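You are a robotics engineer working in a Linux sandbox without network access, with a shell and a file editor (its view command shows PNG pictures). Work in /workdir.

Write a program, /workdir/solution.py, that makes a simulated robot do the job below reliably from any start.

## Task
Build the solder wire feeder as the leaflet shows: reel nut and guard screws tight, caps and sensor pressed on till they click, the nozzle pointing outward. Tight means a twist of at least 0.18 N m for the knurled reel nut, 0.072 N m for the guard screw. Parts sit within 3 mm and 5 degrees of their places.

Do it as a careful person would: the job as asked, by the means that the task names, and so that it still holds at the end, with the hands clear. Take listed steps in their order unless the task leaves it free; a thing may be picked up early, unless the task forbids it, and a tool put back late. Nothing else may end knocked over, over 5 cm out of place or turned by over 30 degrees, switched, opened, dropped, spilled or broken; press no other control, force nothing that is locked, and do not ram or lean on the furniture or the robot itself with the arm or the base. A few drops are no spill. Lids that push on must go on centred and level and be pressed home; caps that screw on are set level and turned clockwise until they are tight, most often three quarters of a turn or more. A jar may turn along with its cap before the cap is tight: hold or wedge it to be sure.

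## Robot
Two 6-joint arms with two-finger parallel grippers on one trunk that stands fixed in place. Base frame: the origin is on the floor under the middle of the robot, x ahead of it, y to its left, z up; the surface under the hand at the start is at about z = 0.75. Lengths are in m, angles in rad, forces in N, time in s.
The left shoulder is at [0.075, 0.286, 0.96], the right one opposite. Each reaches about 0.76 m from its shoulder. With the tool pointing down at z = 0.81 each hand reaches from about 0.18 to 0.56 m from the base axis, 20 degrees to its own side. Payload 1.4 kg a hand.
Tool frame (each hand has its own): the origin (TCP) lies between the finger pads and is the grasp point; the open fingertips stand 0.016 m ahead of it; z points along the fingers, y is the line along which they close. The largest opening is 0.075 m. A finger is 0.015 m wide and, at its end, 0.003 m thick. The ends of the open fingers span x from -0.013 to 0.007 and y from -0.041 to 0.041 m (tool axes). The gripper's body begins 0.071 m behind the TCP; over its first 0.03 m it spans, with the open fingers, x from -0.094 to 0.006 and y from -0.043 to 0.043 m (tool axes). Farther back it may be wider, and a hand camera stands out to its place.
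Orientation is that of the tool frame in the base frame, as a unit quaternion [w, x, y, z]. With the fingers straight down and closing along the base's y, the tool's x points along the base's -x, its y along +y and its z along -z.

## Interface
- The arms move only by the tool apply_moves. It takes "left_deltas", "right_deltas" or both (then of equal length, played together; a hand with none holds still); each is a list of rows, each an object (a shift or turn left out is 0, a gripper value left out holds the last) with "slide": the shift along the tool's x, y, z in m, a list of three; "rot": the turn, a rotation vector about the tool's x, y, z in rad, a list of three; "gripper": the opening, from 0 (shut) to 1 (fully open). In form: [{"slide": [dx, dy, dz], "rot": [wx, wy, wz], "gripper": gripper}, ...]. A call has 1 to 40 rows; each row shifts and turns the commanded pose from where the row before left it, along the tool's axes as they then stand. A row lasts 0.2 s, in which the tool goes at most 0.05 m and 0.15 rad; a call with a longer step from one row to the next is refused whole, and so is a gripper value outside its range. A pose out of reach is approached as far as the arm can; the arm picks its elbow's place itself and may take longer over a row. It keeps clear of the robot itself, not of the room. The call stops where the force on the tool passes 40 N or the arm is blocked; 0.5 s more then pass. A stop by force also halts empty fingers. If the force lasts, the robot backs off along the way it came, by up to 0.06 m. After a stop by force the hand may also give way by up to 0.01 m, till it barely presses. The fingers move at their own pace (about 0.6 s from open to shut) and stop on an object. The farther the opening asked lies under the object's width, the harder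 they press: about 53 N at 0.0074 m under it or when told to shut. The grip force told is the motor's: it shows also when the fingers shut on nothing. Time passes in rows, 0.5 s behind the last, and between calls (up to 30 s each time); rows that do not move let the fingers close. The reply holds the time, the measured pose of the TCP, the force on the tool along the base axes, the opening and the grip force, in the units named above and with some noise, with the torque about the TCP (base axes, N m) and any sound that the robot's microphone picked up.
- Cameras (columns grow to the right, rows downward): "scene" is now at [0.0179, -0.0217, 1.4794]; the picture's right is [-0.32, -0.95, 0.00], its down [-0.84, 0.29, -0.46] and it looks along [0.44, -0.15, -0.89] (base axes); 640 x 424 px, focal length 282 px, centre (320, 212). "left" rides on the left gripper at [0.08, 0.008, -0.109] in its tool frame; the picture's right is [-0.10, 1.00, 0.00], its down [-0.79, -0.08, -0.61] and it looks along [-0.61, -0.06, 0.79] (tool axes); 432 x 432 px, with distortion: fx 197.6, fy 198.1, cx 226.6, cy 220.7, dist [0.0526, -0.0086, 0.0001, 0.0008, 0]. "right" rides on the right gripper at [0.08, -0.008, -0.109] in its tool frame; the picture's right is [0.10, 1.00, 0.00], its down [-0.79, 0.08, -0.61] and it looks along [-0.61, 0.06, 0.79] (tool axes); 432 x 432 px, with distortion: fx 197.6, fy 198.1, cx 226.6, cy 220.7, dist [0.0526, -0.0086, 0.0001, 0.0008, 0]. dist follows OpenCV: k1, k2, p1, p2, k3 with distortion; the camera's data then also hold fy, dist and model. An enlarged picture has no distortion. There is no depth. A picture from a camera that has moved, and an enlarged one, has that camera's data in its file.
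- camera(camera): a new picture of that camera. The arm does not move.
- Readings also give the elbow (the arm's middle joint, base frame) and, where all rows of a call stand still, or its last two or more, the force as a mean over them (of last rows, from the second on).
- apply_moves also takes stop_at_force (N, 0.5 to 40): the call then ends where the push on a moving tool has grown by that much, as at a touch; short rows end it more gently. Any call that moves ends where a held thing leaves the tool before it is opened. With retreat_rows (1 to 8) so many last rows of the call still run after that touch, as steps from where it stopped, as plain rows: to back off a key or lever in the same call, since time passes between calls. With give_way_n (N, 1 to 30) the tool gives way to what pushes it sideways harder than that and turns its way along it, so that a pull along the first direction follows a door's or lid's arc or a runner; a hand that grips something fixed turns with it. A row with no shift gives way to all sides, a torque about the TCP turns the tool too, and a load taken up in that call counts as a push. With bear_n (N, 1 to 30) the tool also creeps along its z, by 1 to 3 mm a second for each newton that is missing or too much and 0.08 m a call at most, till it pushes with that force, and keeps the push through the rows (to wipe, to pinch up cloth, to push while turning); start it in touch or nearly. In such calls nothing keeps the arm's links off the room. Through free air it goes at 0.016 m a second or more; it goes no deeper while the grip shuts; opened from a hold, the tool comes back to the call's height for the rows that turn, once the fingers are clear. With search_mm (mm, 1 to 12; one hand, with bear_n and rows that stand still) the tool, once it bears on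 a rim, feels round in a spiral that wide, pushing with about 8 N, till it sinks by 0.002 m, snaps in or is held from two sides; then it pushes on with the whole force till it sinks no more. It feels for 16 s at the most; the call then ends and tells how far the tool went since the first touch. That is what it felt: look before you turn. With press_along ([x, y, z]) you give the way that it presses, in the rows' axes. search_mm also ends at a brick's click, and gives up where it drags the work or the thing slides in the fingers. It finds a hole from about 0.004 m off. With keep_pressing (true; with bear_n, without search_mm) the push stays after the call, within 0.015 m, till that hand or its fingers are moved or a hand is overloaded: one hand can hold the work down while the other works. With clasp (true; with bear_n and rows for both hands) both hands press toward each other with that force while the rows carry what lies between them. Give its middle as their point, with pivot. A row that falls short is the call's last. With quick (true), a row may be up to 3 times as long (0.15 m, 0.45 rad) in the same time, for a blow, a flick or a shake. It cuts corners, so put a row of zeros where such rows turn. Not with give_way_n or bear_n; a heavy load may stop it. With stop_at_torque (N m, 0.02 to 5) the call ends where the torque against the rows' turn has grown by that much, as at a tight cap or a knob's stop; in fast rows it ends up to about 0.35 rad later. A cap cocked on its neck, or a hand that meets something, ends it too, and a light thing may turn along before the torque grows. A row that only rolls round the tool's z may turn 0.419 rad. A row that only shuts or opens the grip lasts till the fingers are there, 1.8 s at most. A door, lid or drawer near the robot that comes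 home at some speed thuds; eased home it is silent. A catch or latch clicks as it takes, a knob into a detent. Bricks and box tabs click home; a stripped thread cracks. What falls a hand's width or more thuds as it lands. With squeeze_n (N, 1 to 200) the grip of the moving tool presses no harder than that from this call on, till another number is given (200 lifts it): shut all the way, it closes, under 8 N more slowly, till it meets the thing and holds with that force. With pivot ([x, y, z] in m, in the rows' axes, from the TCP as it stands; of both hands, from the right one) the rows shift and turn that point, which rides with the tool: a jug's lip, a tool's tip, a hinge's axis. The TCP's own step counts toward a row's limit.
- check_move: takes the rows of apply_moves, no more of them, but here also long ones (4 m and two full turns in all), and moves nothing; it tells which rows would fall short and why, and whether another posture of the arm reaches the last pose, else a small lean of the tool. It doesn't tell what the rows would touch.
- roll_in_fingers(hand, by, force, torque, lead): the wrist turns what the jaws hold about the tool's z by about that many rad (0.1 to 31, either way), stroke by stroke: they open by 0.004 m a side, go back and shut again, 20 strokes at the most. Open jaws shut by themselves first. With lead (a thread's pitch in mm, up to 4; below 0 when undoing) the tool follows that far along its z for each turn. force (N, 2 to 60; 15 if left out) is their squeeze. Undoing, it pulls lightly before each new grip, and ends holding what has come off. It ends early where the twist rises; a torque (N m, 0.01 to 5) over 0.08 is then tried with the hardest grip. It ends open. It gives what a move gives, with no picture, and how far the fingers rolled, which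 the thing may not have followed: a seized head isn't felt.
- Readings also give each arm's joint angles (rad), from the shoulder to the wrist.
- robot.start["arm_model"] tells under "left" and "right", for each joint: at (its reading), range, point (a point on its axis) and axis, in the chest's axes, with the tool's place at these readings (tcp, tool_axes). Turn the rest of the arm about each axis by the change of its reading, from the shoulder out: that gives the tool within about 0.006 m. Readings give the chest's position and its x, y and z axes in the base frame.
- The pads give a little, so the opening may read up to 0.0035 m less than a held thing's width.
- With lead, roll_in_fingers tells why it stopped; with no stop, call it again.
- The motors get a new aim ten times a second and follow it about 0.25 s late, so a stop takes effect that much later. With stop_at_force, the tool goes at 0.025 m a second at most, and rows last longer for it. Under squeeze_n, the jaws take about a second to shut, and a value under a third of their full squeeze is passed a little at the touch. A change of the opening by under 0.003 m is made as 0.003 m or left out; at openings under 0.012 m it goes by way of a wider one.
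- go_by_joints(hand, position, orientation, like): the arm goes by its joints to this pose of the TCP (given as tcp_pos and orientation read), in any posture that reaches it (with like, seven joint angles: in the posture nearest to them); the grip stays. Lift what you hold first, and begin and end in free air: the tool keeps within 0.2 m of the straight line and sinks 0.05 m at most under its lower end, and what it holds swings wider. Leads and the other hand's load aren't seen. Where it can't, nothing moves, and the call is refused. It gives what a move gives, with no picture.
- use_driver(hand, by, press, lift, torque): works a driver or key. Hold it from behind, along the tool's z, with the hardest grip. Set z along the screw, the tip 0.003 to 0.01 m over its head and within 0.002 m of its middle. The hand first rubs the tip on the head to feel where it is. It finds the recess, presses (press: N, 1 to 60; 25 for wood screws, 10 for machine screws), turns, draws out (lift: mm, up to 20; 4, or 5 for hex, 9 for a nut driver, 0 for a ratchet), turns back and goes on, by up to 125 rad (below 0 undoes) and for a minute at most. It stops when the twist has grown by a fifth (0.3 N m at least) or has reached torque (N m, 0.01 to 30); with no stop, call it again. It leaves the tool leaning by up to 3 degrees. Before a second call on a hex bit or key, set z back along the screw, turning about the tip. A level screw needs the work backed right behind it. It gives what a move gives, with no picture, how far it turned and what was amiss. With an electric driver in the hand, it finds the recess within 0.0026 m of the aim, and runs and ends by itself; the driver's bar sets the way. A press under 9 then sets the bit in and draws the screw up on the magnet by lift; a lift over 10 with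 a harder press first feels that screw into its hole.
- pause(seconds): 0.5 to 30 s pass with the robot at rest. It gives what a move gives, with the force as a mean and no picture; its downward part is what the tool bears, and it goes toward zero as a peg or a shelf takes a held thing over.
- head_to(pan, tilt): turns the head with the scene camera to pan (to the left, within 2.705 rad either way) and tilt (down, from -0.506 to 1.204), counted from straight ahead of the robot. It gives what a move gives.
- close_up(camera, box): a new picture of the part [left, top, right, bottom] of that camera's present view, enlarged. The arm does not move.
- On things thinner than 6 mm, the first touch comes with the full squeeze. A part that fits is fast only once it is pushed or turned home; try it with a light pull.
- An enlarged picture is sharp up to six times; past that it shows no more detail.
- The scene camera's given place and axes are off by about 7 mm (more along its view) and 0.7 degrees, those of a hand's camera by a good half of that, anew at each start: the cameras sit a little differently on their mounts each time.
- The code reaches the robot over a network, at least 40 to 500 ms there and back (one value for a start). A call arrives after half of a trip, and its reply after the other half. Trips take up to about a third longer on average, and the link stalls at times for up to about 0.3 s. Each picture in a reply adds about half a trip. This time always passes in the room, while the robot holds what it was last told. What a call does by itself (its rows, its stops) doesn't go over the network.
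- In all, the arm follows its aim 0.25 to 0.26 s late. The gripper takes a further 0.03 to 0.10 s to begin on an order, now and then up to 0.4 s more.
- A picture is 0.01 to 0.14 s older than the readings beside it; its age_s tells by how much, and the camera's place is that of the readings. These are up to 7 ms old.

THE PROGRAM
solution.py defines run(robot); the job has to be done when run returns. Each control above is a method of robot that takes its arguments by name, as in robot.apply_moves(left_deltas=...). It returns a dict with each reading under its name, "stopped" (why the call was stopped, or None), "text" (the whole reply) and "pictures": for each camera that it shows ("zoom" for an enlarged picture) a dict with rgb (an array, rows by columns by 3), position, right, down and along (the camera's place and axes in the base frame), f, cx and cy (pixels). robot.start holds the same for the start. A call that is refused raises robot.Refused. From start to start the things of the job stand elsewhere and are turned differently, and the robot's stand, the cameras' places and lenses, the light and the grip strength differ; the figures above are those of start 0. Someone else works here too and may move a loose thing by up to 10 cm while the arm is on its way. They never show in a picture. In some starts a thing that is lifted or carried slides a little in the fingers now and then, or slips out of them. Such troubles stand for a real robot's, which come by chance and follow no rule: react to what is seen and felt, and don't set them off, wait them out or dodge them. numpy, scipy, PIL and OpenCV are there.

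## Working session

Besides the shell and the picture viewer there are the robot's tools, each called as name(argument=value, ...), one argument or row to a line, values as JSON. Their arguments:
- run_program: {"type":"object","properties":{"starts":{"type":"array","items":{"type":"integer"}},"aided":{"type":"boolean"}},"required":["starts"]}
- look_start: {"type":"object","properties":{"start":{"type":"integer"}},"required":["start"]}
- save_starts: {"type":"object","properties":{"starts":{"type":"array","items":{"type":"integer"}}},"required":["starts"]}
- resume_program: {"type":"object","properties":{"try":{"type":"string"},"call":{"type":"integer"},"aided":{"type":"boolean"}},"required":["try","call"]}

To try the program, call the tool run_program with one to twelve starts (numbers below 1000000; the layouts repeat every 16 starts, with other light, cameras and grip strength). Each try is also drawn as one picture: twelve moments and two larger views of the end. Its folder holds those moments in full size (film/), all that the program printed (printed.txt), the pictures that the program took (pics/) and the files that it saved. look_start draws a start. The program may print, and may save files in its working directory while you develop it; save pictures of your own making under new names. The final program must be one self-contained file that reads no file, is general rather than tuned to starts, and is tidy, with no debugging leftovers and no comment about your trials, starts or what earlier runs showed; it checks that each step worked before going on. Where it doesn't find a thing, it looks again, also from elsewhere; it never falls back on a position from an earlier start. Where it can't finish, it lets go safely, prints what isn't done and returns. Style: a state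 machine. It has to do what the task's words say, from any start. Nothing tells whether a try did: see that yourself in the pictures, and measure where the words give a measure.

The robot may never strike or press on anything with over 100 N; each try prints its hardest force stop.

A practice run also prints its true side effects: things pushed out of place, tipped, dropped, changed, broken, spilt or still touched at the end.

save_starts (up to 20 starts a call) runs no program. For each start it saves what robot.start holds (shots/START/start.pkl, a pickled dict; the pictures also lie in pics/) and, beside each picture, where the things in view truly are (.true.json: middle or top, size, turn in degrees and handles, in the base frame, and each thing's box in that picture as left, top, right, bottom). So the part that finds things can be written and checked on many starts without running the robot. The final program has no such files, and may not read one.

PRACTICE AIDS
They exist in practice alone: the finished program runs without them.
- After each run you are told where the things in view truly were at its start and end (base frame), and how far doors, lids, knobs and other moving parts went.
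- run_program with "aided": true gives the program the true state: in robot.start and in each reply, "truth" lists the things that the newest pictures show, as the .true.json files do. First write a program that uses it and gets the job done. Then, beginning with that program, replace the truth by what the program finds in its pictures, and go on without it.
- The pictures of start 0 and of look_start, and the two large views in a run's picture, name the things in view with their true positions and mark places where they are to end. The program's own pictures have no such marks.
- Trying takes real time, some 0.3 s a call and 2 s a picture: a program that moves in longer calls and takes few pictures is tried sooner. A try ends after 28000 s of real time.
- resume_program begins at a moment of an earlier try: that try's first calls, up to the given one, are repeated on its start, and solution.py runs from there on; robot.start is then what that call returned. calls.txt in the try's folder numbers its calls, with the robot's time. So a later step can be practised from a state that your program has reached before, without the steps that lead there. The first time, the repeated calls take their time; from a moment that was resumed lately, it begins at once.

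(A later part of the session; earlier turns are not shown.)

```bash
cd /workdir; cat src/e_find.py src/d_models.py
```

```text
# ---------------------------------------------------------------- finding things

def sweep(view, shape, frame, yaws, span, others=()):
    """The places near a pose where a shape matches at each of some turns about its origin, best first."""
    found = [slide_match(view, shape, turned(frame, rz(yaw), frame[:3, 3]), others, span) for yaw in yaws]
    return [frame for frame, _ in sorted(found, key=lambda match: -match[1])]


def best_fit(view, shape, guesses, leeway, span, others=(), reach=10):
    fits = []
    for guess in guesses:
        start, _ = slide_match(view, shape, guess, others, span)
        rough = Fit([view], shape, start, leeway, others, reach=reach)
        fits.append(Fit([view], shape, rough.pose, leeway, others, expected=start, reach=4))
    return max(fits, key=lambda fit: fit.quality)


SURVEY_LEEWAY = (0.02, 0.02, 0.012, 0.012, 0.012, 0.1)


def find_chassis(coarse, fine, level, shape, others, before=None):
    """The chassis anywhere on the bench; if it was seen before, it is still about the same way round."""
    middle = coarse.on_level(coarse.size / 2, level)
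    plates = sweep(coarse, DECK_PLATE, shift(*middle), radians(np.arange(0, 180, 3)), 0.65)[:2]
    guesses = [plate @ rz(yaw) for plate in plates for yaw in (0, pi)]
    if before is not None:
        guesses = [before] + [guess for guess in guesses if gap(guess, before)[1] < pi / 2]
    return best_fit(fine, shape, guesses, SURVEY_LEEWAY, 0.01, others)


def find_tool_stand(coarse, fine, level):
    yellow = blobs((coarse.tints[..., 1] > 0.9) & (coarse.tints[..., 0] > -0.4), 100)
    if not yellow:
        return None
    driver = coarse.on_level(yellow[0].mean(0), level + 0.17) - 0.17 * UP
    guesses = sweep(coarse, TOOL_STAND, shift(*driver), radians(np.arange(0, 360, 5)), 0.04)[:2]
    return best_fit(fine, TOOL_STAND, guesses, SURVEY_LEEWAY, 0.01)


def bench_outline(view, level):
    """The corners of the convex part of the bench top that this view shows."""
    patches = blobs(grown(grown(view.green, -3), 3), 0.03 * view.green.size)
    return view.on_level(cv2.convexHull(np.vstack(patches))[:, 0], level)


def colour_of(view, inside):
    """The tints of the pixels inside that aren't bench, against those of the bench around them."""
    own, around = inside & ~view.green, view.green & ~inside
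    if own.sum() < 6 or around.sum() < 6:
        return None
    return np.median(view.tints[own], axis=0) - np.median(view.tints[around], axis=0)


def likeness(view, kind, fit, others, leniency):
    """How well a part lying on the bench in the fitted pose explains the picture, from 0 to 1."""
    part, mm = [(kind.shape, fit.pose)], view.scale(fit.pose[:3, 3]) * MM
    inside, known = view.mask(part, -0.4 * mm), view.mask(others, 1.5 * mm)
    ring = view.mask(part, 3.5 * mm) & ~view.mask(part, 1.5 * mm) & ~known
    if (inside & ~known).sum() > 0.25 * inside.sum():
        inside &= ~known
    colour = colour_of(view, inside)
    if colour is None or not ring.any():
        return 0.0
    filled = min(1.0, (~view.green[inside]).mean() / 0.65)
    shown = min(1.0, fit.length / (view.outline(kind.shape, fit.pose)[3].sum() + 1) / 0.5)
    return fit.quality * filled * shown * view.green[ring].mean() / (1 + (kind.mismatch(colour) / leniency) ** 4)


def fit_screw(view, frame, span, others):
    """A screw's sides mirror the bench, so its grey core is matched instead of its edges: its likeness and pose."""
    middle = apply(frame, SCREW.shape.middle)
    mm, pixel = view.scale(middle) * MM, view.pixel(middle)
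    grey = np.float32(cv2.GaussianBlur((1 - view.greenness) * ~view.mask(others, mm), (0, 0), 0.3 * mm))
    low = np.int32(pixel - 14 * mm)
    near = View(dict(rgb=np.zeros((int(28 * mm),) * 2), f=view.f, cx=0.5, cy=0.5), view.camera)
    near.centre = view.centre - low
    column, row = np.meshgrid(*map(np.arange, view.size))
    allowed = np.hypot(column - pixel[0], row - pixel[1]) < span / MM * mm + 1
    anchor = np.int32(pixel) - low

    def match(yaw):
        start = turned(frame, rz(yaw), middle)
        core, whole = near.mask([(SCREW_CORE, start)]), near.mask([(SCREW.shape, start)])
        stencil = np.float32(core) + 0.3 * (whole & ~core) - 1.2 * (grown(whole, 3 * mm) & ~grown(whole, 0.6 * mm))
        score = cv2.filter2D(grey, -1, stencil / core.sum(), anchor=anchor.tolist(), borderType=cv2.BORDER_CONSTANT)
        _, best, _, place = cv2.minMaxLoc(np.float32(score * allowed))
        return best, yaw, shift(*view.camera[:3, :2] @ (place - np.int32(pixel)) / mm * MM) @ start

    best = max(map(match, radians(np.arange(0, 360, 15)) if abs(frame[2, 2]) < 0.9 else [0]), key=lambda one: one[0])
    for step in radians((7, 3.5, 1.7)):
        best = max(best, match(best[1] - step), match(best[1] + step), key=lambda one: one[0])
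    return best[0], best[2]


def fit_lying(view, kind, frame, span, others, leniency=3):
    """A part near that pose on the bench, at whatever turn: its likeness, with that leniency on colour, and pose."""
    middle, level = apply(frame, kind.shape.middle), apply(frame, kind.shape.cloud)[:, 2].min()
    half = (kind.shape.radius + span + 0.008) * view.scale(middle)
    view = view.cut(view.pixel(middle) - half, view.pixel(middle) + half)
    if kind is SCREW:
        score, place = fit_screw(view, frame, span, others)
        return score, standing(view, kind.shape, place, level)
    matches = [slide_match(view, kind.shape, turned(frame, rz(yaw), middle), others, span) for yaw in kind.yaws(frame)]
    likeliest = [match for match, _ in sorted(matches, key=lambda one: -one[1])[:3]]
    leeway = (0.01, 0.01, 0.003, 0.008, 0.008, 1e-4 if kind.folds == ROUND and upright(frame) else 0.2)
    reach, fits = np.clip(1.5 * MM * view.scale(middle), 3, 10), []
    for guess in [standing(view, kind.shape, match, level) for match in likeliest] + [likeliest[0], matches[0][0]]:
        start, _ = slide_match(view, kind.shape, guess, others, 0.002)
        expected = standing(view, kind.shape, start, level)
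        rough = Fit([view], kind.shape, start, leeway, others, expected, reach=reach)
        fits.append(Fit([view], kind.shape, rough.pose, leeway, others, expected, reach=4))
    fit = max(fits, key=lambda one: one.merit)
    return likeness(view, kind, fit, others, leniency), fit.pose


def fit_held(view, kind, expected, tool, others):
    """A part between the fingers: near where it is expected, or wherever it has slid or swung to."""
    def refined(start, slide, swing):
        skew = 0.06 if kind is SCREW else 0.008
        leeway = (slide, 0.0005, slide, skew, swing, 0.05 if kind.folds == 6 else skew)
        rough = Fit([view], kind.shape, start, leeway, others, axes=tool[:3, :3], reach=14)
        fit = Fit([view], kind.shape, rough.pose, leeway, others, start, tool[:3, :3], reach=4)
        return fit.quality + slide_match(view, kind.shape, fit.pose, others, 0.0)[1], fit

    pads, across = apply(tool, (0, 0, 0.01)), tool[:3, 1]
    askew = np.cross(across, expected[:3, 2])
    swung = [turned(expected, pose(rot(swing * across + skew * askew)), pads)
             for skew in radians((0, 7, -7)[:3 if kind is SCREW else 1]) for swing in radians(np.arange(-40, 41, 8))]
    matches = [slide_match(view, kind.shape, frame, others, 0.008, across) for frame in swung]
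    plain = [refined(frame, 0.002, 0.02) for frame in (expected, matches[5][0])]
    slid = [refined(frame, 0.004, 0.1) for frame, _ in sorted(matches, key=lambda one: -one[1])[:3]]
    toll = 1.0 if kind is SCREW else 0.5
    slid = [(worth - 0.08 - toll * abs(rotvec(fit.pose @ inv(expected)) @ across), fit) for worth, fit in slid]
    _, fit = max(plain + slid, key=lambda one: one[0])
    fit.pose = expected @ kind.nearest_turn(inv(expected) @ fit.pose, np.eye(4))
    return fit


def fit_in_place(view, step, frame, others):
    """The part of a step near that pose: too high or too low, or, if it is the guard, rocked on its posts."""
    shape, fits = step.kind.shape, []
    starts = [shift(z=rise * MM) @ frame for rise in range(-6 if step.pitch else 0, 11, 2)]
    leeway = (0.0007, 0.0007, 0.004, 0.02, 0.02, 0.03)
    if step is GUARD_PLATE:
        starts += [frame @ turned(np.eye(4), ry(side * angle), (side * 4 * MM, 0, 2.5 * MM))
                   for side, angle in product((1, -1), radians(np.arange(4, 33, 4)))]
        leeway = (0.0007, 0.0007, 0.001, 0.02, 0.05, 0.03)
    for start in sorted(starts, key=lambda start: -slide_match(view, shape, start, others, 0.0015)[1])[:3]:
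        rough = Fit([view], shape, start, leeway, others, axes=frame[:3, :3], reach=12)
        fits.append(Fit([view], shape, rough.pose, leeway, others, start, frame[:3, :3], reach=4))
    return max(fits, key=lambda fit: fit.quality)


def grounded(shape, frame, level):
    """That pose, raised or lowered till the shape stands on that level."""
    return shift(z=level - apply(frame, shape.cloud)[:, 2].min()) @ frame


def standing(view, shape, frame, level):
    """That pose, slid along the line of sight till the shape stands on that level."""
    ray = apply(frame, shape.middle) - view.eye
    return shift(*ray * (level - apply(frame, shape.cloud)[:, 2].min()) / min(ray[2], -0.01)) @ frame


def tempered(view, shape, fitted, expected, doubt):
    """A fitted pose, slid along the line of sight toward an expected one: a small thing's size tells its distance badly."""
    ray, miss = apply(fitted, shape.middle) - view.eye, apply(expected, shape.middle) - apply(fitted, shape.middle)
    blur, way = norm(ray) * 0.1 * MM / shape.radius, unit(ray)
    doubt += 0.6 * norm(np.cross(miss, way))
    return shift(*way * (miss @ way) * blur ** 2 / (blur ** 2 + doubt ** 2)) @ fitted


def within_reach(point):
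    return min(norm(point[:2] - shoulder(side)[:2]) for side in (1, -1)) < 0.72 and abs(point[1]) < 0.68


def find_parts(view, kinds, bench, others):
    """The parts of these kinds on the bench outline, as (likeness, kind, pose), and the mask of what is left."""
    level, found, others, tried = bench[0, 2], [], list(others), set()
    mm = view.scale(view.on_level(view.size / 2, level)) * MM
    for _ in range(2):
        left = view.cover([bench], -1.5 * mm) & ~view.green & ~view.mask(others, 2 * mm)
        for patch in blobs(left, 12 * mm ** 2):
            if patch.tobytes() in tried or np.ptp(patch, axis=0).max() > 150 * mm or not within_reach(
                    view.on_level(patch.mean(0), level)):
                continue
            tried.add(patch.tobytes())
            best = max(readings_of(view, kinds, patch, level, others), key=lambda one: one[0], default=(0,))
            if best[0] > 0.4:
                found.append(best)
                others.append((best[1].shape, best[2], 0.0))
    return sorted(found, key=lambda one: -one[0]), left & ~view.mask(others, 2 * mm)


def readings_of(view, kinds, patch, level, others):
    """What a patch in the picture may be."""
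    low, high = patch.min(0), patch.max(0)
    near = view.cut(low - 25, high + 25)
    inside = cv2.fillPoly(np.zeros(near.green.shape, np.uint8), [np.int32(patch + near.centre - view.centre)], 1)
    colour = colour_of(near, inside > 0)
    for kind in kinds:
        if colour is None or kind.mismatch(colour) > 4:
            continue
        for rank, rest in enumerate(kind.rests):
            height = apply(rest, kind.shape.middle)[2]
            frame = shift(*view.on_level((low + high) / 2, level + height) - apply(rest, kind.shape.middle)) @ rest
            size = cv2.contourArea(cv2.convexHull(np.float32(view.pixel(apply(frame, kind.shape.cloud)))))
            if 0.2 < inside.sum() / size < 2.5:
                span = abs(norm(high - low) / 2 / view.scale(frame[:3, 3]) - kind.shape.radius) + 0.005
                score, place = fit_lying(view, kind, frame, span, others)
                yield score - 0.08 * (rank > 0), kind, place
                if score > 0.7:
                    break


# ---------------------------------------------------------------- the kit (mm)

DECK = 46
SPINDLE, CONNECTOR, INLET_POCKET, NOZZLE_POCKET = (-76, 0), (-24, 0), (10, 0), (84, 0)
ROUND_SHAFT, HEX_SHAFT = (46, -12.3), (46, 12.3)
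POSTS = (46, -36), (46, 36)


def chassis_shape():
    solids = [np.vstack([rectangle(230, 96, DECK - 0.8, corner=5), rectangle(228.4, 94.4, DECK, corner=4.2)]),
              cylinder(28, DECK, DECK + 2, SPINDLE), cylinder(16, DECK, DECK + 54.5, SPINDLE, 1),
              cylinder(8, DECK + 52.5, DECK + 66, SPINDLE, 1), block(7.7, 13.6, DECK, DECK + 8, CONNECTOR, 0.8)]
    marks = [rectangle(16.2, 24.2, DECK, at) for at in (INLET_POCKET, NOZZLE_POCKET)]
    marks.append(circle(6, DECK + 66.01, SPINDLE))
    for shaft, post in zip((ROUND_SHAFT, HEX_SHAFT), POSTS):
        solids += [cylinder(14, DECK, DECK + 4, shaft), cylinder(7, DECK, DECK + 23.5, shaft, 1),
                   np.vstack([circle(10, DECK, post), cylinder(10, DECK, DECK + 32.5, post, 1)])]
        marks += [circle(5.3, DECK + 32.5, post), circle(5, DECK + 23.5, shaft)]
    return Shape(solids, marks, [block(226, 92, 0, DECK - 2)], spacing=1.5)


def finger_shape(side):
    """One finger in the tool frame, with the jaws shut."""
    seam = [(-30.1, 0.7, -10.8), (4.8, 0.7, -10.8), (5.2, 2, -10.8), (5.2, 7.7, -10.8), (-26.1, 5.7, -10.8)]
    tip = [(4.8, -0.1, 16), (-5.5, -0.1, 16), (5.1, 1.3, 16.7), (5.1, 2.9, 16.7), (-5.5, 2.9, 16.1), (-18.5, 0.3, 4.2)]
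    root = [(-52.7, 1.6, -40), (4.8, 1.6, -40), (5.2, 2.9, -40), (5.2, 19.8, -40), (-48.7, 13.8, -40)]
    return [np.array(seam + end) * (1, side, 1) + (3.7, 0, -1.5) for end in (tip, root)]


@lru_cache(64)
def jaws_shape(width):
    """The fingers at an opening in mm; their bases and the gripper's body only hide things."""
    bases = [np.vstack([rectangle(72, 18, -40, (-28, side * (width / 2 + 11))),
                        rectangle(72, 38, -56, (-28, side * (width / 2 + 19))),
                        rectangle(72, 60, -71, (-28, side * (width / 2 + 5)))]) for side in (1, -1)]
    shape = Shape([solid + (0, side * width / 2, 0) for side in (1, -1) for solid in finger_shape(side)],
                  hidden=bases + [block(102, 90, -110, -60, (-43, 0))], spacing=0.7)
    shape.keep((abs(shape.point[:, 2] + 10.8 * MM) > 1e-6) & (shape.point[:, 2] > -34 * MM))
    return shape


def ring_shape(diameter, height, bevel, *rims):
    marks = [circle(rim, height) for rim in rims] + [circle(rim, 0)[::-1] for rim in rims]
    return Shape([cylinder(diameter, 0, height, bevel=bevel)], marks)


def along_x(points, z):
    """Points given about the z axis, laid along a level axis at that height."""
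    return apply(shift(0, 0, z) @ ry(pi / 2), points)


CHASSIS = chassis_shape()
DECK_PLATE = Shape([block(230, 96, DECK - 1, DECK)], spacing=3)
TOOL_STAND = Shape([block(70, 191, 0, 71, (0, -42)), block(42, 42, 117, 226, (0, 0), 4, 6),
                    cylinder(29, 95, 197, (0, -83), 5, 16), block(33, 83, 0, 20, (-100, -7), 1.5),
                    block(22, 111, 0, 2, (-100, -7))], spacing=2.5)


def upright(frame):
    return frame[2, 2] > 0.9


ROUND = 24
X, Y = np.eye(3)[:2]


class Kind:
    """A kind of part, upright on its origin.

    colour: typical log ratios of green to red, green to blue and brightness, against the bench's.
    folds: in how many turned places it looks and works the same.
    holds: the line along which the fingers close (None for any diameter), the width there and the place that
    comes 5 mm behind the fingertips; the best first.
    rests: which of its axes may point up when it lies about, the usual one first.
    tilt_cost: how much it matters that the hand is upright when it is fitted."""

    def __init__(self, name, shape, colour, folds, holds, rests=(UP, X), tilt_cost=2.0):
        self.name, self.shape, self.colour, self.folds = name, shape, np.array(colour), folds
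        self.holds = [(axis, width * MM, np.array(place) * MM) for axis, width, place in holds]
        self.ups, self.tilt_cost = [unit(np.array(up, float)) for up in rests], tilt_cost
        self.rests = [self.resting(up) for up in self.ups]

    def yaws(self, frame):
        """The turns to try when looking for it in that rest."""
        return radians(np.arange(0, 360 / self.folds - 4 if upright(frame) else 360, 6 if self.shape.radius > 0.05 else 12))

    def mismatch(self, colour):
        """How far a colour is from this kind's; about 1 is usual."""
        spread = (0.09, 0.09, 0.3) + 0.2 * abs(self.colour - (-0.47, -0.11, 0)) * (1, 1, 0)
        return norm((colour - self.colour) / spread)

    def resting(self, up):
        """Its pose when it lies over the origin with that axis up."""
        frame = pose(turn_onto(up, UP)) @ shift(*-self.shape.middle)
        return shift(0, 0, -apply(frame, self.shape.cloud)[:, 2].min()) @ frame

    def nearest_turn(self, frame, other):
        """Of the poses that look the same as this one, that nearest to the other."""
        turn = frame[:3, :3].T @ other[:3, :3]
        spin = np.arctan2(turn[1, 0] - turn[0, 1], turn[0, 0] + turn[1, 1]) * (abs(frame[2, 2]) > 0.9)
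        return frame @ rz(spin if self.folds == ROUND else spin - wrap(spin, 2 * pi / self.folds))

    def closings(self, up):
        """The holds, with their ranks, whose fingers close level when it lies in that rest."""
        diameters = apply(rz(radians(np.arange(0, 180, 15))), X) if abs(up[2]) > 0.9 else [unit(np.cross(up, UP))]
        return [(rank, line, width, place) for rank, (axis, width, place) in enumerate(self.holds)
                for line in (diameters if axis is None else [axis]) if abs(line @ up) < 0.25]

    def steadiness(self, up, axis):
        """How far it can lean about a level axis in that rest and still fall back."""
        rest = self.resting(up)
        cloud = apply(rest, self.shape.cloud)
        foot = cloud[cloud[:, 2] < 0.3 * MM] @ np.cross(axis, UP)
        return np.arctan2(np.ptp(foot) / 2, apply(rest, self.shape.middle)[2])

    def rests_from(self, up):
        """The known rest nearest to that one, and those that it may be turned into on the way to upright."""
        now = max(self.ups, key=lambda other: other @ up)
        return [now] + [other for other in self.ups if other[2] > now[2] + 0.1]


def ring(name, shape, colour, depth, folds=ROUND, **more):
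    diameter = (shape.high - shape.low)[0] / MM
    return Kind(name, shape, colour, folds, [(None, diameter, (0, 0, depth))], **more)


DISC = ring("brake disc", ring_shape(40.2, 8, 0.4, 18), (-0.83, 0.21, -0.13), 6.8)
COLLAR = ring("collar", ring_shape(32.2, 10, 0.6, 18), (-0.78, -0.78, 0), 7.2)
NUT = ring("reel nut", Shape([cylinder(27.6, 2, 15, bevel=0.5), cylinder(22, 0, 2)],
                             [circle(10.3, 15), circle(26.9, 15), circle(10.3, 0)[::-1]]), (-0.48, -0.15, -0.85), 9)
PINCH_ROLLER = ring("pinch roller", ring_shape(24, 12, 0.8, 9, 14.7), (-1.2, -0.05, -0.24), 7.5)
DRIVE_ROLLER = ring("drive roller", Shape([cylinder(23.7, 0, 12, bevel=0.3)], [
    circle(11.8, 12, sides=6), circle(23.05, 12), circle(11.8, 0, sides=6)[::-1]]), (-0.63, 0.75, 0), 7.5, 6)
REEL = ring("reel", Shape([cylinder(56, 34, 36, bevel=0.3), cylinder(56, 0, 2, bevel=0.3), cylinder(47.5, 2, 34)],
                          [circle(18.2, 36), circle(18.2, 0)[::-1]]), (-0.48, -0.09, 0.7), 33)
CAP = ring("roller cap", Shape([np.vstack([circle(12.6, 0), circle(13.2, 0.3), circle(13.2, 8.9), circle(10.8, 10.1)])],
                               [circle(10.8, 10.1), circle(8.5, 0)[::-1]], spacing=0.7),
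           (-0.47, -0.11, 0.58), 7.5, rests=(UP, X, -UP))
INLET = Kind("inlet guide", Shape([block(14, 22, 0, 28, bevel=0.7, corner=0.7)],
                                  [along_x(circle(diameter, side * 7)[::side], 19.5)
                                   for diameter, side in product((7.2, 2.5), (1, -1))], boxes=1), (-0.68, 1.25, 0), 2,
             [(X, 14, (0, 0, 19)), (Y, 22, (0, 0, 19)), (UP, 28, (0, 0, 14))], (UP, X, Y, -UP))
NOZZLE = Kind("nozzle", Shape([block(14, 22, 0, 28, bevel=0.7, corner=0.7),
                               along_x(np.vstack([circle(5, 10, sides=16), circle(2.4, 30, sides=16)]), 19.5)],
                              hidden=[along_x(cylinder(9, 7, 10, sides=6), 19.5)], boxes=1), (-0.44, -0.12, -0.62), 1,
              [(Y, 22, (0, 0, 19)), (UP, 28, (0, 0, 14)), (X, 14, (0, 0, 29.5)), (X, 14, (0, 0, 6))],
              (UP, (-0.62, 0, 0.78), X, Y, -Y, (-0.3, 0, -0.95), -UP))
SENSOR = Kind("sensor", Shape([block(16, 28, 0, 12, bevel=0.7, corner=0.7)] +
                              [block(16, 10, 12, 22, (0, y), 1.1, 1.1) for y in (9, -9)],
                              [circle(3.1, 22.2, (0, y)) for y in (9, -9)], boxes=3), (-0.46, -0.14, 0.23), 2,
              [(X, 16, (0, 0, 11)), (Y, 28, (0, 0, 11)), (UP, 22, (0, 0, 11))], (X, UP, Y, -UP))
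GUARD = Kind("guard", Shape([block(46, 92, 0, 8, bevel=0.3, corner=4.7)],
                            [rectangle(28, 44.4, 8), rectangle(28, 44.4, 0)[::-1]] +
                            [circle(5.4, 8, (0, y)) for y in (36, -36)] +
                            [circle(11, 0, (0, y))[::-1] for y in (36, -36)]), (-1.0, 0.72, 0.04), 2,
             [(X, 46, (0, 0, 7)), (Y, 23.8, (0, 34.1, 7)), (Y, 23.8, (0, -34.1, 7))], (UP, X, -UP))
SCREW = Kind("guard screw", Shape([np.vstack([circle(d, z, sides=16) for d, z in ((9.1, 12), (9.1, 14.9), (7.4, 16))]),
                                   np.vstack([circle(3.3, 0), circle(4.9, 0.9), circle(4.9, 12)])],
                                  [circle(7.4, 16), circle(5.9, 16)], spacing=0.5,
                                  ridges=[circle(4.9, z, sides=16) for z in np.arange(1.4, 11.5, 0.4)]), (-0.36, -0.09, 0.06), ROUND,
             [(None, 9, (0, 0, 14.6)), (UP, 16.5, (0, 0, 8))], [(1, 0, 0.2), -UP], tilt_cost=0.6)
SCREW_CORE = Shape([cylinder(7.3, 12, 15.6, sides=16), cylinder(3.3, 0.2, 12, sides=16)], spacing=5)


class Step:
    """A part's place on the chassis. Heights are those of its foot, in mm over the deck.

    It meets the chassis at entry, where it may be off by play, is let go at release and ends at seat: by itself,
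    pressed till it clicks, or turned down a thread of that pitch to that torque with the fingertips just over floor."""

    def __init__(self, kind, at, entry, seat, play=1.8, clicks=False, release=None, floor=0, pitch=0.0, torque=0.0,
                 squeeze=0):
        self.kind, self.at, self.clicks, self.torque, self.squeeze = kind, at, clicks, torque, squeeze
        self.entry, self.seat, self.play, self.floor, self.pitch = np.multiply((entry, seat, play, floor, pitch), MM)
        self.release = self.seat if release is None else release * MM
        self.shallow = self.entry - self.release < 3.5 * MM
        self.rise = (66 * MM if at == SPINDLE else self.entry) - self.release + 0.012 + min(kind.shape.high[0], 0.014)

    def place(self, chassis, height):
        return chassis @ shift(*np.multiply((*self.at, DECK), MM)) @ shift(z=height)

    def goals(self, chassis):
        return self.place(chassis, self.release) @ rz(np.arange(self.kind.folds) * 2 * pi / self.kind.folds)


GUARD_PLATE = Step(GUARD, (46, 0), 32.5, 30, 1.0)
SCREWS = [Step(SCREW, post, 38, 26, 1.1, release=34.5, floor=38, pitch=0.8, torque=0.12, squeeze=25) for post in POSTS]
REEL_NUT = Step(NUT, SPINDLE, 66, 56, 1.2, release=63, floor=65, pitch=1.25, torque=0.3, squeeze=15)
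# The leaflet's order. A threaded part comes up twice: to be set on and to be tightened.
STEPS = [Step(PINCH_ROLLER, ROUND_SHAFT, 23.5, 4), Step(DRIVE_ROLLER, HEX_SHAFT, 23.5, 4, 1.2),
         Step(CAP, ROUND_SHAFT, 23.5, 16.5, 1.3, clicks=True), Step(CAP, HEX_SHAFT, 23.5, 16.5, 1.3, clicks=True),
         Step(SENSOR, CONNECTOR, 8, 0, 1.0, clicks=True), Step(INLET, INLET_POCKET, 0, -8),
         Step(NOZZLE, NOZZLE_POCKET, 0, -8), GUARD_PLATE, *SCREWS, *SCREWS,
         Step(DISC, SPINDLE, 54.5, 2), Step(REEL, SPINDLE, 54.5, 10), Step(COLLAR, SPINDLE, 54.5, 46),
         REEL_NUT, REEL_NUT]
```

```bash
cd /workdir; cat src/a_geom.py src/b_shape.py src/c_view.py
```

```text
from collections import Counter
from copy import copy
from functools import cached_property, lru_cache, partial
from itertools import product

import cv2
import numpy as np
from numpy import cos, degrees, pi, radians, sin
from numpy.linalg import inv, norm
from scipy.spatial import ConvexHull
from scipy.spatial.transform import Rotation

MM = 0.001
UP = np.array([0.0, 0.0, 1.0])


# ---------------------------------------------------------------- poses

def rot(vector):
    return cv2.Rodrigues(np.asarray(vector, float))[0]


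def rotvec(matrix):
    return Rotation.from_matrix(matrix[:3, :3]).as_rotvec()


def pose(turn=None, place=(0, 0, 0)):
    out = np.eye(4)
    out[:3, 3] = place
    if turn is not None:
        out[:3, :3] = turn
    return out


def shift(x=0.0, y=0.0, z=0.0):
    return pose(None, (x, y, z))


def about(axis, angle):
    """A turn about axis 0, 1 or 2; an array of angles gives a stack of poses."""
    out = np.zeros(np.shape(angle) + (4, 4)) + np.eye(4)
    i, j = (axis + 1) % 3, (axis + 2) % 3
    out[..., i, i] = out[..., j, j] = cos(angle)
    out[..., j, i], out[..., i, j] = sin(angle), -sin(angle)
    return out


rx, ry, rz = (partial(about, axis) for axis in range(3))


def apply(frame, points):
    """Points carried by a pose, or by each of a stack of poses."""
    points = np.asarray(points, frame.dtype)
    place = frame[..., :3, 3] if points.ndim == 1 or frame.ndim == 2 else frame[..., None, :3, 3]
    return points @ frame[..., :3, :3].swapaxes(-1, -2) + place


def turned(frame, turn, point):
    """A pose turned about a point."""
    return shift(*point) @ turn @ shift(*-np.asarray(point)) @ frame


def unit(vector):
    return vector / (norm(vector, axis=-1, keepdims=True) + 1e-12)


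def wrap(angle, period=2 * pi):
    return (angle + period / 2) % period - period / 2


def heading(vector):
    return np.arctan2(vector[..., 1], vector[..., 0])


def angle_between(a, b):
    return np.arccos(np.clip(unit(a) @ unit(b), -1, 1))


def turn_onto(a, b):
    """The least rotation that takes direction a to direction b."""
    axis = np.cross(a, b)
    return rot((unit(axis) if axis.any() else unit(np.cross(a, (1, 0, 0)))) * angle_between(a, b))


def blend(a, b, share):
    turn = a[:3, :3] @ rot(share * rotvec(a[:3, :3].T @ b[:3, :3]))
    return pose(turn, a[:3, 3] + share * (b[:3, 3] - a[:3, 3]))


def gap(a, b):
    """Distance and angle between two poses."""
    return norm(a[:3, 3] - b[:3, 3]), norm(rotvec(a[:3, :3].T @ b[:3, :3]))


# ---------------------------------------------------------------- shapes

def circle(diameter, z, at=(0, 0), sides=36):
    a = np.arange(sides) * 2 * pi / sides
    return np.c_[at[0] + diameter / 2 * cos(a), at[1] + diameter / 2 * sin(a), z + 0 * a]


def rectangle(length, width, z, at=(0, 0), corner=0.0):
    points = []
    for k, (sx, sy) in enumerate(((1, 1), (-1, 1), (-1, -1), (1, -1))):
        for a in (k + np.linspace(0, 1, 4 if corner > 1.5 else 2 if corner else 1)) * pi / 2:
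            points.append((at[0] + sx * (length / 2 - corner) + corner * cos(a),
                           at[1] + sy * (width / 2 - corner) + corner * sin(a), z))
    return np.array(points)


def cylinder(diameter, low, high, at=(0, 0), bevel=0.0, sides=36):
    rings = [(diameter - 2 * bevel, low), (diameter, low + bevel),
             (diameter, high - bevel), (diameter - 2 * bevel, high)]
    return np.vstack([circle(d, z, at, sides) for d, z in rings])


def block(length, width, low, high, at=(0, 0), bevel=0.0, corner=0.0):
    rings = [(bevel, low), (0, low + bevel), (0, high - bevel), (bevel, high)]
    return np.vstack([rectangle(length - 2 * b, width - 2 * b, z, at, max(corner - b, 0))
                      for b, z in rings])


class Shape:
    """Convex solids and anticlockwise lines on their faces, given in mm, kept as points along edges.

    The first few solids may be bevelled boxes, whose edges show faintly between two faces as well.
    Ridges are level rings round the last solid that show from the side."""

    SAMPLES = "point", "tangent", "face", "other_face", "owner", "length", "inner"

    def __init__(self, solids, marks=(), hidden=(), spacing=1.0, boxes=0, ridges=()):
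        self.planes, self.corners, samples = [], [], []
        for owner, points in enumerate(list(solids) + list(hidden)):
            hull = ConvexHull(np.unique(np.round(points, 4), axis=0) * MM)
            self.planes.append(np.unique(np.round(hull.equations, 6), axis=0))
            self.corners.append(hull.points[hull.vertices])
            if owner >= len(solids):
                continue
            for face, others in enumerate(hull.neighbors):
                for k, other in enumerate(others):
                    one, two = hull.equations[[face, other], :3]
                    if other > face and one @ two < 0.9999:
                        ends = hull.points[np.delete(hull.simplices[face], k)]
                        for inner in (False, True)[:1 + (owner < boxes)]:
                            samples += self.along(*ends, one, two, owner, spacing, inner)
        for line in marks:
            following = np.roll(line, -1, axis=0)
            face = unit(np.cross(line, following).sum(0))
            for a, b in zip(line * MM, following * MM):
                samples += self.along(a, b, face, face, -1, spacing, True)
        for line in ridges:
            for a, b in zip(line * MM, np.roll(line, -1, axis=0) * MM):
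                outward = unit(np.cross(b - a, UP))
                samples += self.along(a, b, unit(outward + UP), unit(outward - UP), len(solids) - 1, spacing, True)
        (self.point, self.tangent, self.face, self.other_face,
         self.owner, self.length, self.inner) = map(np.array, zip(*samples))
        self.cloud = np.vstack(self.corners)
        self.low, self.high = self.cloud.min(0), self.cloud.max(0)
        self.radius = norm(self.high - self.low) / 2
        self.middle = (self.low + self.high) / 2

    @staticmethod
    def along(a, b, face, other_face, owner, spacing, inner):
        count = max(1, round(norm(b - a) / (spacing * MM)))
        length = norm(b - a) / count * (0.2 if inner and owner >= 0 else 1)
        return [(a + (b - a) * (k + 0.5) / count, unit(b - a), face, other_face, owner, length, inner)
                for k in range(count)]

    def keep(self, chosen):
        for name in self.SAMPLES:
            setattr(self, name, getattr(self, name)[chosen])

    def carrying(self, things):
        """This shape joined with others that are placed in its frame."""
        whole = copy(self)
        for shape, place in things:
            ways = [way @ place[:3, :3].T for way in (shape.tangent, shape.face, shape.other_face)]
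            owner = np.where(shape.owner < 0, -1, shape.owner + len(whole.planes))
            for name, added in zip(self.SAMPLES, (apply(place, shape.point), *ways, owner, shape.length, shape.inner)):
                setattr(whole, name, np.concatenate([getattr(whole, name), added]))
            whole.planes = whole.planes + [planes @ inv(place) for planes in shape.planes]
            whole.corners = whole.corners + [apply(place, solid) for solid in shape.corners]
        return whole

    def hides(self, eye, points, margin=0.0, owner=None):
        """Which points lie behind this shape as seen from the eye, all in the shape's frame."""
        hidden = np.zeros(len(points), bool)
        ray = eye - points
        if not (norm(np.cross(unit(ray), self.middle - points), axis=1) < self.radius + 2 * margin).any():
            return hidden
        for k, planes in enumerate(self.planes):
            start = points @ planes[:, :3].T + planes[:, 3] - margin
            rate = ray @ planes[:, :3].T
            cross = -start / np.where(abs(rate) < 1e-12, 1e-12, rate)
            enter = np.where(rate < 0, cross, 0).max(1).clip(0.004)
            leave = np.where(rate >= 0, cross, 1).min(1)
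            hidden |= (enter < leave) & (True if owner is None else owner != k)
        return hidden

    def edges(self, eye):
        """Indices of the points on outlines and marks that the eye sees."""
        ray = unit(eye - self.point)
        one, two = (ray * self.face).sum(1), (ray * self.other_face).sum(1)
        index = np.flatnonzero(np.where(self.inner, np.minimum(one, two) > 0.15, one * two < 0))
        return index[~self.hides(eye, self.point[index], owner=self.owner[index])]

    def juts_into(self, points):
        """Whether any solid but the first comes within 0.8 mm of one of these points."""
        return any(((points @ p[:, :3].T + p[:, 3]).max(1) < 0.8 * MM).any() for p in self.planes[1:])
# ---------------------------------------------------------------- pictures

def disc(radius):
    return cv2.getStructuringElement(cv2.MORPH_ELLIPSE, (2 * radius + 1,) * 2)


def grown(mask, pixels):
    change = cv2.dilate if pixels > 0 else cv2.erode
    return change(np.uint8(mask), disc(abs(round(pixels)))) > 0


def blobs(mask, least):
    """The outlines of the patches of at least that many pixels, largest first."""
    outlines = cv2.findContours(np.uint8(mask), cv2.RETR_LIST, cv2.CHAIN_APPROX_NONE)[0]
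    outer = [line[:, 0] for line in outlines if -cv2.contourArea(line, True) >= least]
    return sorted(outer, key=cv2.contourArea, reverse=True)


class View:
    """An undistorted picture and the pose of its camera."""

    def __init__(self, picture, camera):
        self.rgb, self.camera = np.float32(picture["rgb"]), camera
        self.f, self.centre = picture["f"], np.array([picture["cx"], picture["cy"]]) - 0.5
        self.size = np.array(self.rgb.shape[1::-1])

    @property
    def eye(self):
        return self.camera[:3, 3]

    def pixel(self, points):
        seen = apply(inv(self.camera), points)
        return seen[..., :2] / seen[..., 2:].clip(1e-3) * self.f + self.centre

    def ray(self, pixels):
        flat = (np.asarray(pixels, float) - self.centre) / self.f
        return np.concatenate([flat, np.ones_like(flat[..., :1])], -1) @ self.camera[:3, :3].T

    def on_level(self, pixels, z):
        ray = self.ray(pixels)
        return self.eye + ray * (z - self.eye[2]) / ray[..., 2:].clip(None, -1e-3)

    def holds(self, pixels, border=0):
        return ((pixels > border) & (pixels < self.size - 1 - border)).all(-1)

    def scale(self, point):
        """Pixels to the metre at that point."""
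        return self.f / max(apply(inv(self.camera), point)[2], 0.02)

    def cover(self, clouds, grow=0):
        """The pixels covered by the convex hull of each cloud of points."""
        out = np.zeros(self.rgb.shape[:2], np.uint8)
        for cloud in clouds:
            cloud = cloud[apply(inv(self.camera), cloud)[:, 2] > 0.01]
            if len(cloud) > 2:
                cv2.fillConvexPoly(out, cv2.convexHull(np.int32(self.pixel(cloud).clip(-2e4, 2e4) * 8)), 1, shift=3)
        return grown(out, grow)

    def mask(self, things, grow=0):
        return self.cover([apply(frame, solid) for shape, frame, *_ in things for solid in shape.corners], grow)

    @cached_property
    def tone(self):
        return cv2.GaussianBlur(np.sqrt(self.rgb + 6) * 16, (0, 0), 0.9)

    @cached_property
    def directions(self):
        """Per pixel, the doubled angle of the edge there, as a vector no longer than 1."""
        gx, gy = (cv2.Sobel(self.tone, cv2.CV_32F, *d) / 8 for d in ((1, 0), (0, 1)))
        xx, yy, xy = (gx * gx).sum(2), (gy * gy).sum(2), (gx * gy).sum(2)
        return np.dstack([xx - yy, 2 * xy]) / (xx + yy + 25)[..., None]

    @cached_property
    def tints(self):
        """Per pixel, the logs of green over red, of green over blue and of the brightness."""
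        red, green, blue = cv2.split(np.log(cv2.GaussianBlur(self.rgb, (0, 0), 1.0) + 8))
        return np.dstack([green - red, green - blue, (red + green + blue) / 3])

    @cached_property
    def greenness(self):
        """Per pixel, about 1 on the bare green bench top and about 0 on anything else."""
        over_red, over_blue = self.tints[..., 0], self.tints[..., 1]
        likely = (over_blue > -0.08) & (over_blue < 0.5)
        sample = over_red[likely & (over_red > 0.25)]
        return likely * (over_red / (np.median(sample) if sample.size else 0.45)).clip(0, 1)

    @cached_property
    def green(self):
        return self.greenness > 0.6

    def from_above(self, low, high, level, step):
        """This picture as a camera at the same place would take it looking straight down on a patch of a level."""
        x, y = np.meshgrid(np.arange(low[0], high[0], step), np.arange(high[1], low[1], -step))
        source = self.rgb if step * self.scale((x.mean(), y.mean(), level)) < 2 else cv2.blur(self.rgb, (3, 3))
        rgb = cv2.remap(source, np.float32(self.pixel(np.dstack([x, y, 0 * x + level]))), None, cv2.INTER_LINEAR)
        lens = dict(f=(self.eye[2] - level) / step, cx=(self.eye[0] - low[0]) / step + 0.5,
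                    cy=(high[1] - self.eye[1]) / step + 0.5)
        return View(dict(lens, rgb=rgb), shift(*self.eye) @ rx(pi))

    def cut(self, low, high):
        """The part of this view between two corners, in pixels."""
        low, high = np.int32(low).clip(0, self.size - 2), np.int32(high).clip(2, self.size)
        part = copy(self)
        for name in ("rgb", "tone", "directions", "tints", "greenness", "green"):
            setattr(part, name, getattr(self, name)[low[1]:high[1], low[0]:high[0]])
        part.centre, part.size = self.centre - low, high - low
        return part

    def outline(self, shape, frame, others=(), most=700):
        """Visible edge points of a shape: in its own frame, in pixels, with their normals and lengths."""
        index = shape.edges(apply(inv(frame), self.eye))
        points = apply(frame, shape.point[index])
        keep = self.holds(self.pixel(points), 3)
        for other, where, margin in others:
            back = inv(where)
            keep[keep] = ~other.hides(apply(back, self.eye), apply(back, points[keep]), margin)
        index, points = index[keep], points[keep]
        step = len(index) // most + 1
        index, points = index[::step], points[::step]
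        pixels = self.pixel(points)
        way = self.pixel(points + shape.tangent[index] @ frame[:3, :3].T * 1e-4) - pixels
        length = norm(way, axis=1) * 1e4 * shape.length[index] * step
        return shape.point[index], pixels, unit(way)[:, ::-1] * (1, -1), length

    def nearest_edges(self, pixels, normals, reach):
        """Offset along each normal to the likeliest edge, and that edge's strength from 0 to 1."""
        half = int(2.5 * reach) + 3
        steps = np.arange(-half, half + 1)
        line = pixels[:, None] + steps[:, None] * normals[:, None]
        profile = 0
        for aside in (-1.2, 0, 1.2):
            at = np.float32(line + aside * (normals[:, None, ::-1] * (1, -1)))
            profile += cv2.remap(self.tone, at, None, cv2.INTER_LINEAR, borderMode=cv2.BORDER_REPLICATE) / 3
        slope = norm(profile[:, 2:] - profile[:, :-2], axis=2) / 2
        before, middle, after = slope[:, :-2], slope[:, 1:-1], slope[:, 2:]
        strength = middle ** 2 / (middle ** 2 + 25) * (middle >= before) * (middle > after)
        offset = steps[2:-2] + (before - after) / (2 * (before - 2 * middle + after)).clip(None, -1e-6)
        offset = np.where(strength > 0, offset, steps[2:-2])
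        best = (strength * middle ** 0.5 * np.exp(-0.5 * (offset / reach) ** 2)).argmax(1)
        rows = np.arange(len(pixels))
        return offset[rows, best], strength[rows, best]


def slide_match(view, shape, frame, others, span, pinched=None):
    """Shift a shape across the line of sight, by up to span, to where its edges fit best; hardly at all along pinched."""
    _, pixels, normals, length = view.outline(shape, frame, others)
    if len(pixels) < 8:
        return frame, 0.0
    middle = apply(frame, shape.middle)
    scale = view.scale(middle)
    radius = int(min(span * scale, 260)) + 2
    low = pixels.min(0).astype(int) - 1
    high = np.minimum(pixels.max(0).astype(int) + 3, view.size)
    stencil = np.zeros((high[1] - low[1], high[0] - low[0], 2), np.float32)
    doubled = np.c_[normals[:, 0] ** 2 - normals[:, 1] ** 2, 2 * normals[:, 0] * normals[:, 1]]
    column, row = np.int32(pixels - low + 0.5).T
    np.add.at(stencil, (row, column), doubled * length[:, None] / length.sum())
    flow = cv2.warpAffine(view.directions, np.c_[np.eye(2), radius - low], (high - low + 2 * radius).tolist(),
                          flags=cv2.INTER_NEAREST)
    score = cv2.matchTemplate(flow, stencil, cv2.TM_CCORR)
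    steps = np.arange(-radius, radius + 1)
    score = cv2.GaussianBlur(score, (0, 0), 1.2) * (1 - 0.25 * (steps ** 2 + steps[:, None] ** 2) / radius ** 2)
    if pinched is not None:
        right, down = pinched @ view.camera[:3, :2] / scale
        score *= abs(right * steps + down * steps[:, None]) < 0.7 * MM
    _, best, _, place = cv2.minMaxLoc(score)
    move = view.camera[:3, :2] @ (np.array(place) - radius) / scale
    return shift(*move) @ frame, best


class Fit:
    """A shape's pose, fitted to the edges in one or more views.

    leeway is the doubt about the expected pose: along and about the given axes."""

    def __init__(self, views, shape, start, leeway, others=(), expected=None, axes=np.eye(3), reach=7.0):
        expected = start if expected is None else expected
        prior = np.diag(1 / np.square(leeway))
        self.pose, self.quality, self.length = start, 0.0, 0.0
        self.doubt = inv(prior)
        grain = np.clip(0.2 * MM * views[0].scale(apply(start, shape.middle)), 1, 1.6)
        for width in np.r_[np.geomspace(reach, 1.6 * grain, 6), np.array([1.4, 1.2, 1.2]) * grain]:
            middle = apply(self.pose, shape.middle)
            slopes, offsets, strengths, lengths = [], [], [], []
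            for view in views:
                points, pixels, normals, length = view.outline(shape, self.pose, others)
                if len(points) < 4:
                    continue
                offset, strength = view.nearest_edges(pixels, normals, width)
                points = apply(self.pose, points)
                depth = apply(inv(view.camera), points)[:, 2:]
                pull = np.c_[normals * view.f, -((pixels - view.centre) * normals).sum(1)] / depth
                pull = pull @ view.camera[:3, :3].T
                slopes.append(np.c_[pull @ axes, np.cross(points - middle, pull) @ axes])
                offsets.append(offset)
                strengths.append(strength)
                lengths.append(length)
            if not slopes:
                return
            slope, offset, strength, length = map(np.concatenate, (slopes, offsets, strengths, lengths))
            drift = np.r_[(middle - apply(expected, shape.middle)) @ axes,
                          rotvec(self.pose[:3, :3] @ expected[:3, :3].T) @ axes]
            step = np.zeros(6)
            for _ in range(4):
                miss = (offset - slope @ step) / (0.6 * width)
                weight = strength * length / 12 / (1 + miss ** 2) ** 2 / (0.5 * width) ** 2
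                normal = slope.T @ (slope * weight[:, None]) + prior
                step = np.linalg.solve(normal, slope.T @ (weight * offset) - prior @ drift)
            self.pose = pose(rot(axes @ step[3:]), middle + axes @ step[:3]) @ shift(*-middle) @ self.pose
        self.doubt = inv(normal)
        self.length = length.sum()
        matched = abs(offset - slope @ step) < 1.5 * grain
        self.quality = (length * np.minimum(2 * strength, 1) * matched).sum() / self.length

    @property
    def merit(self):
        return self.quality * np.sqrt(self.length)
```

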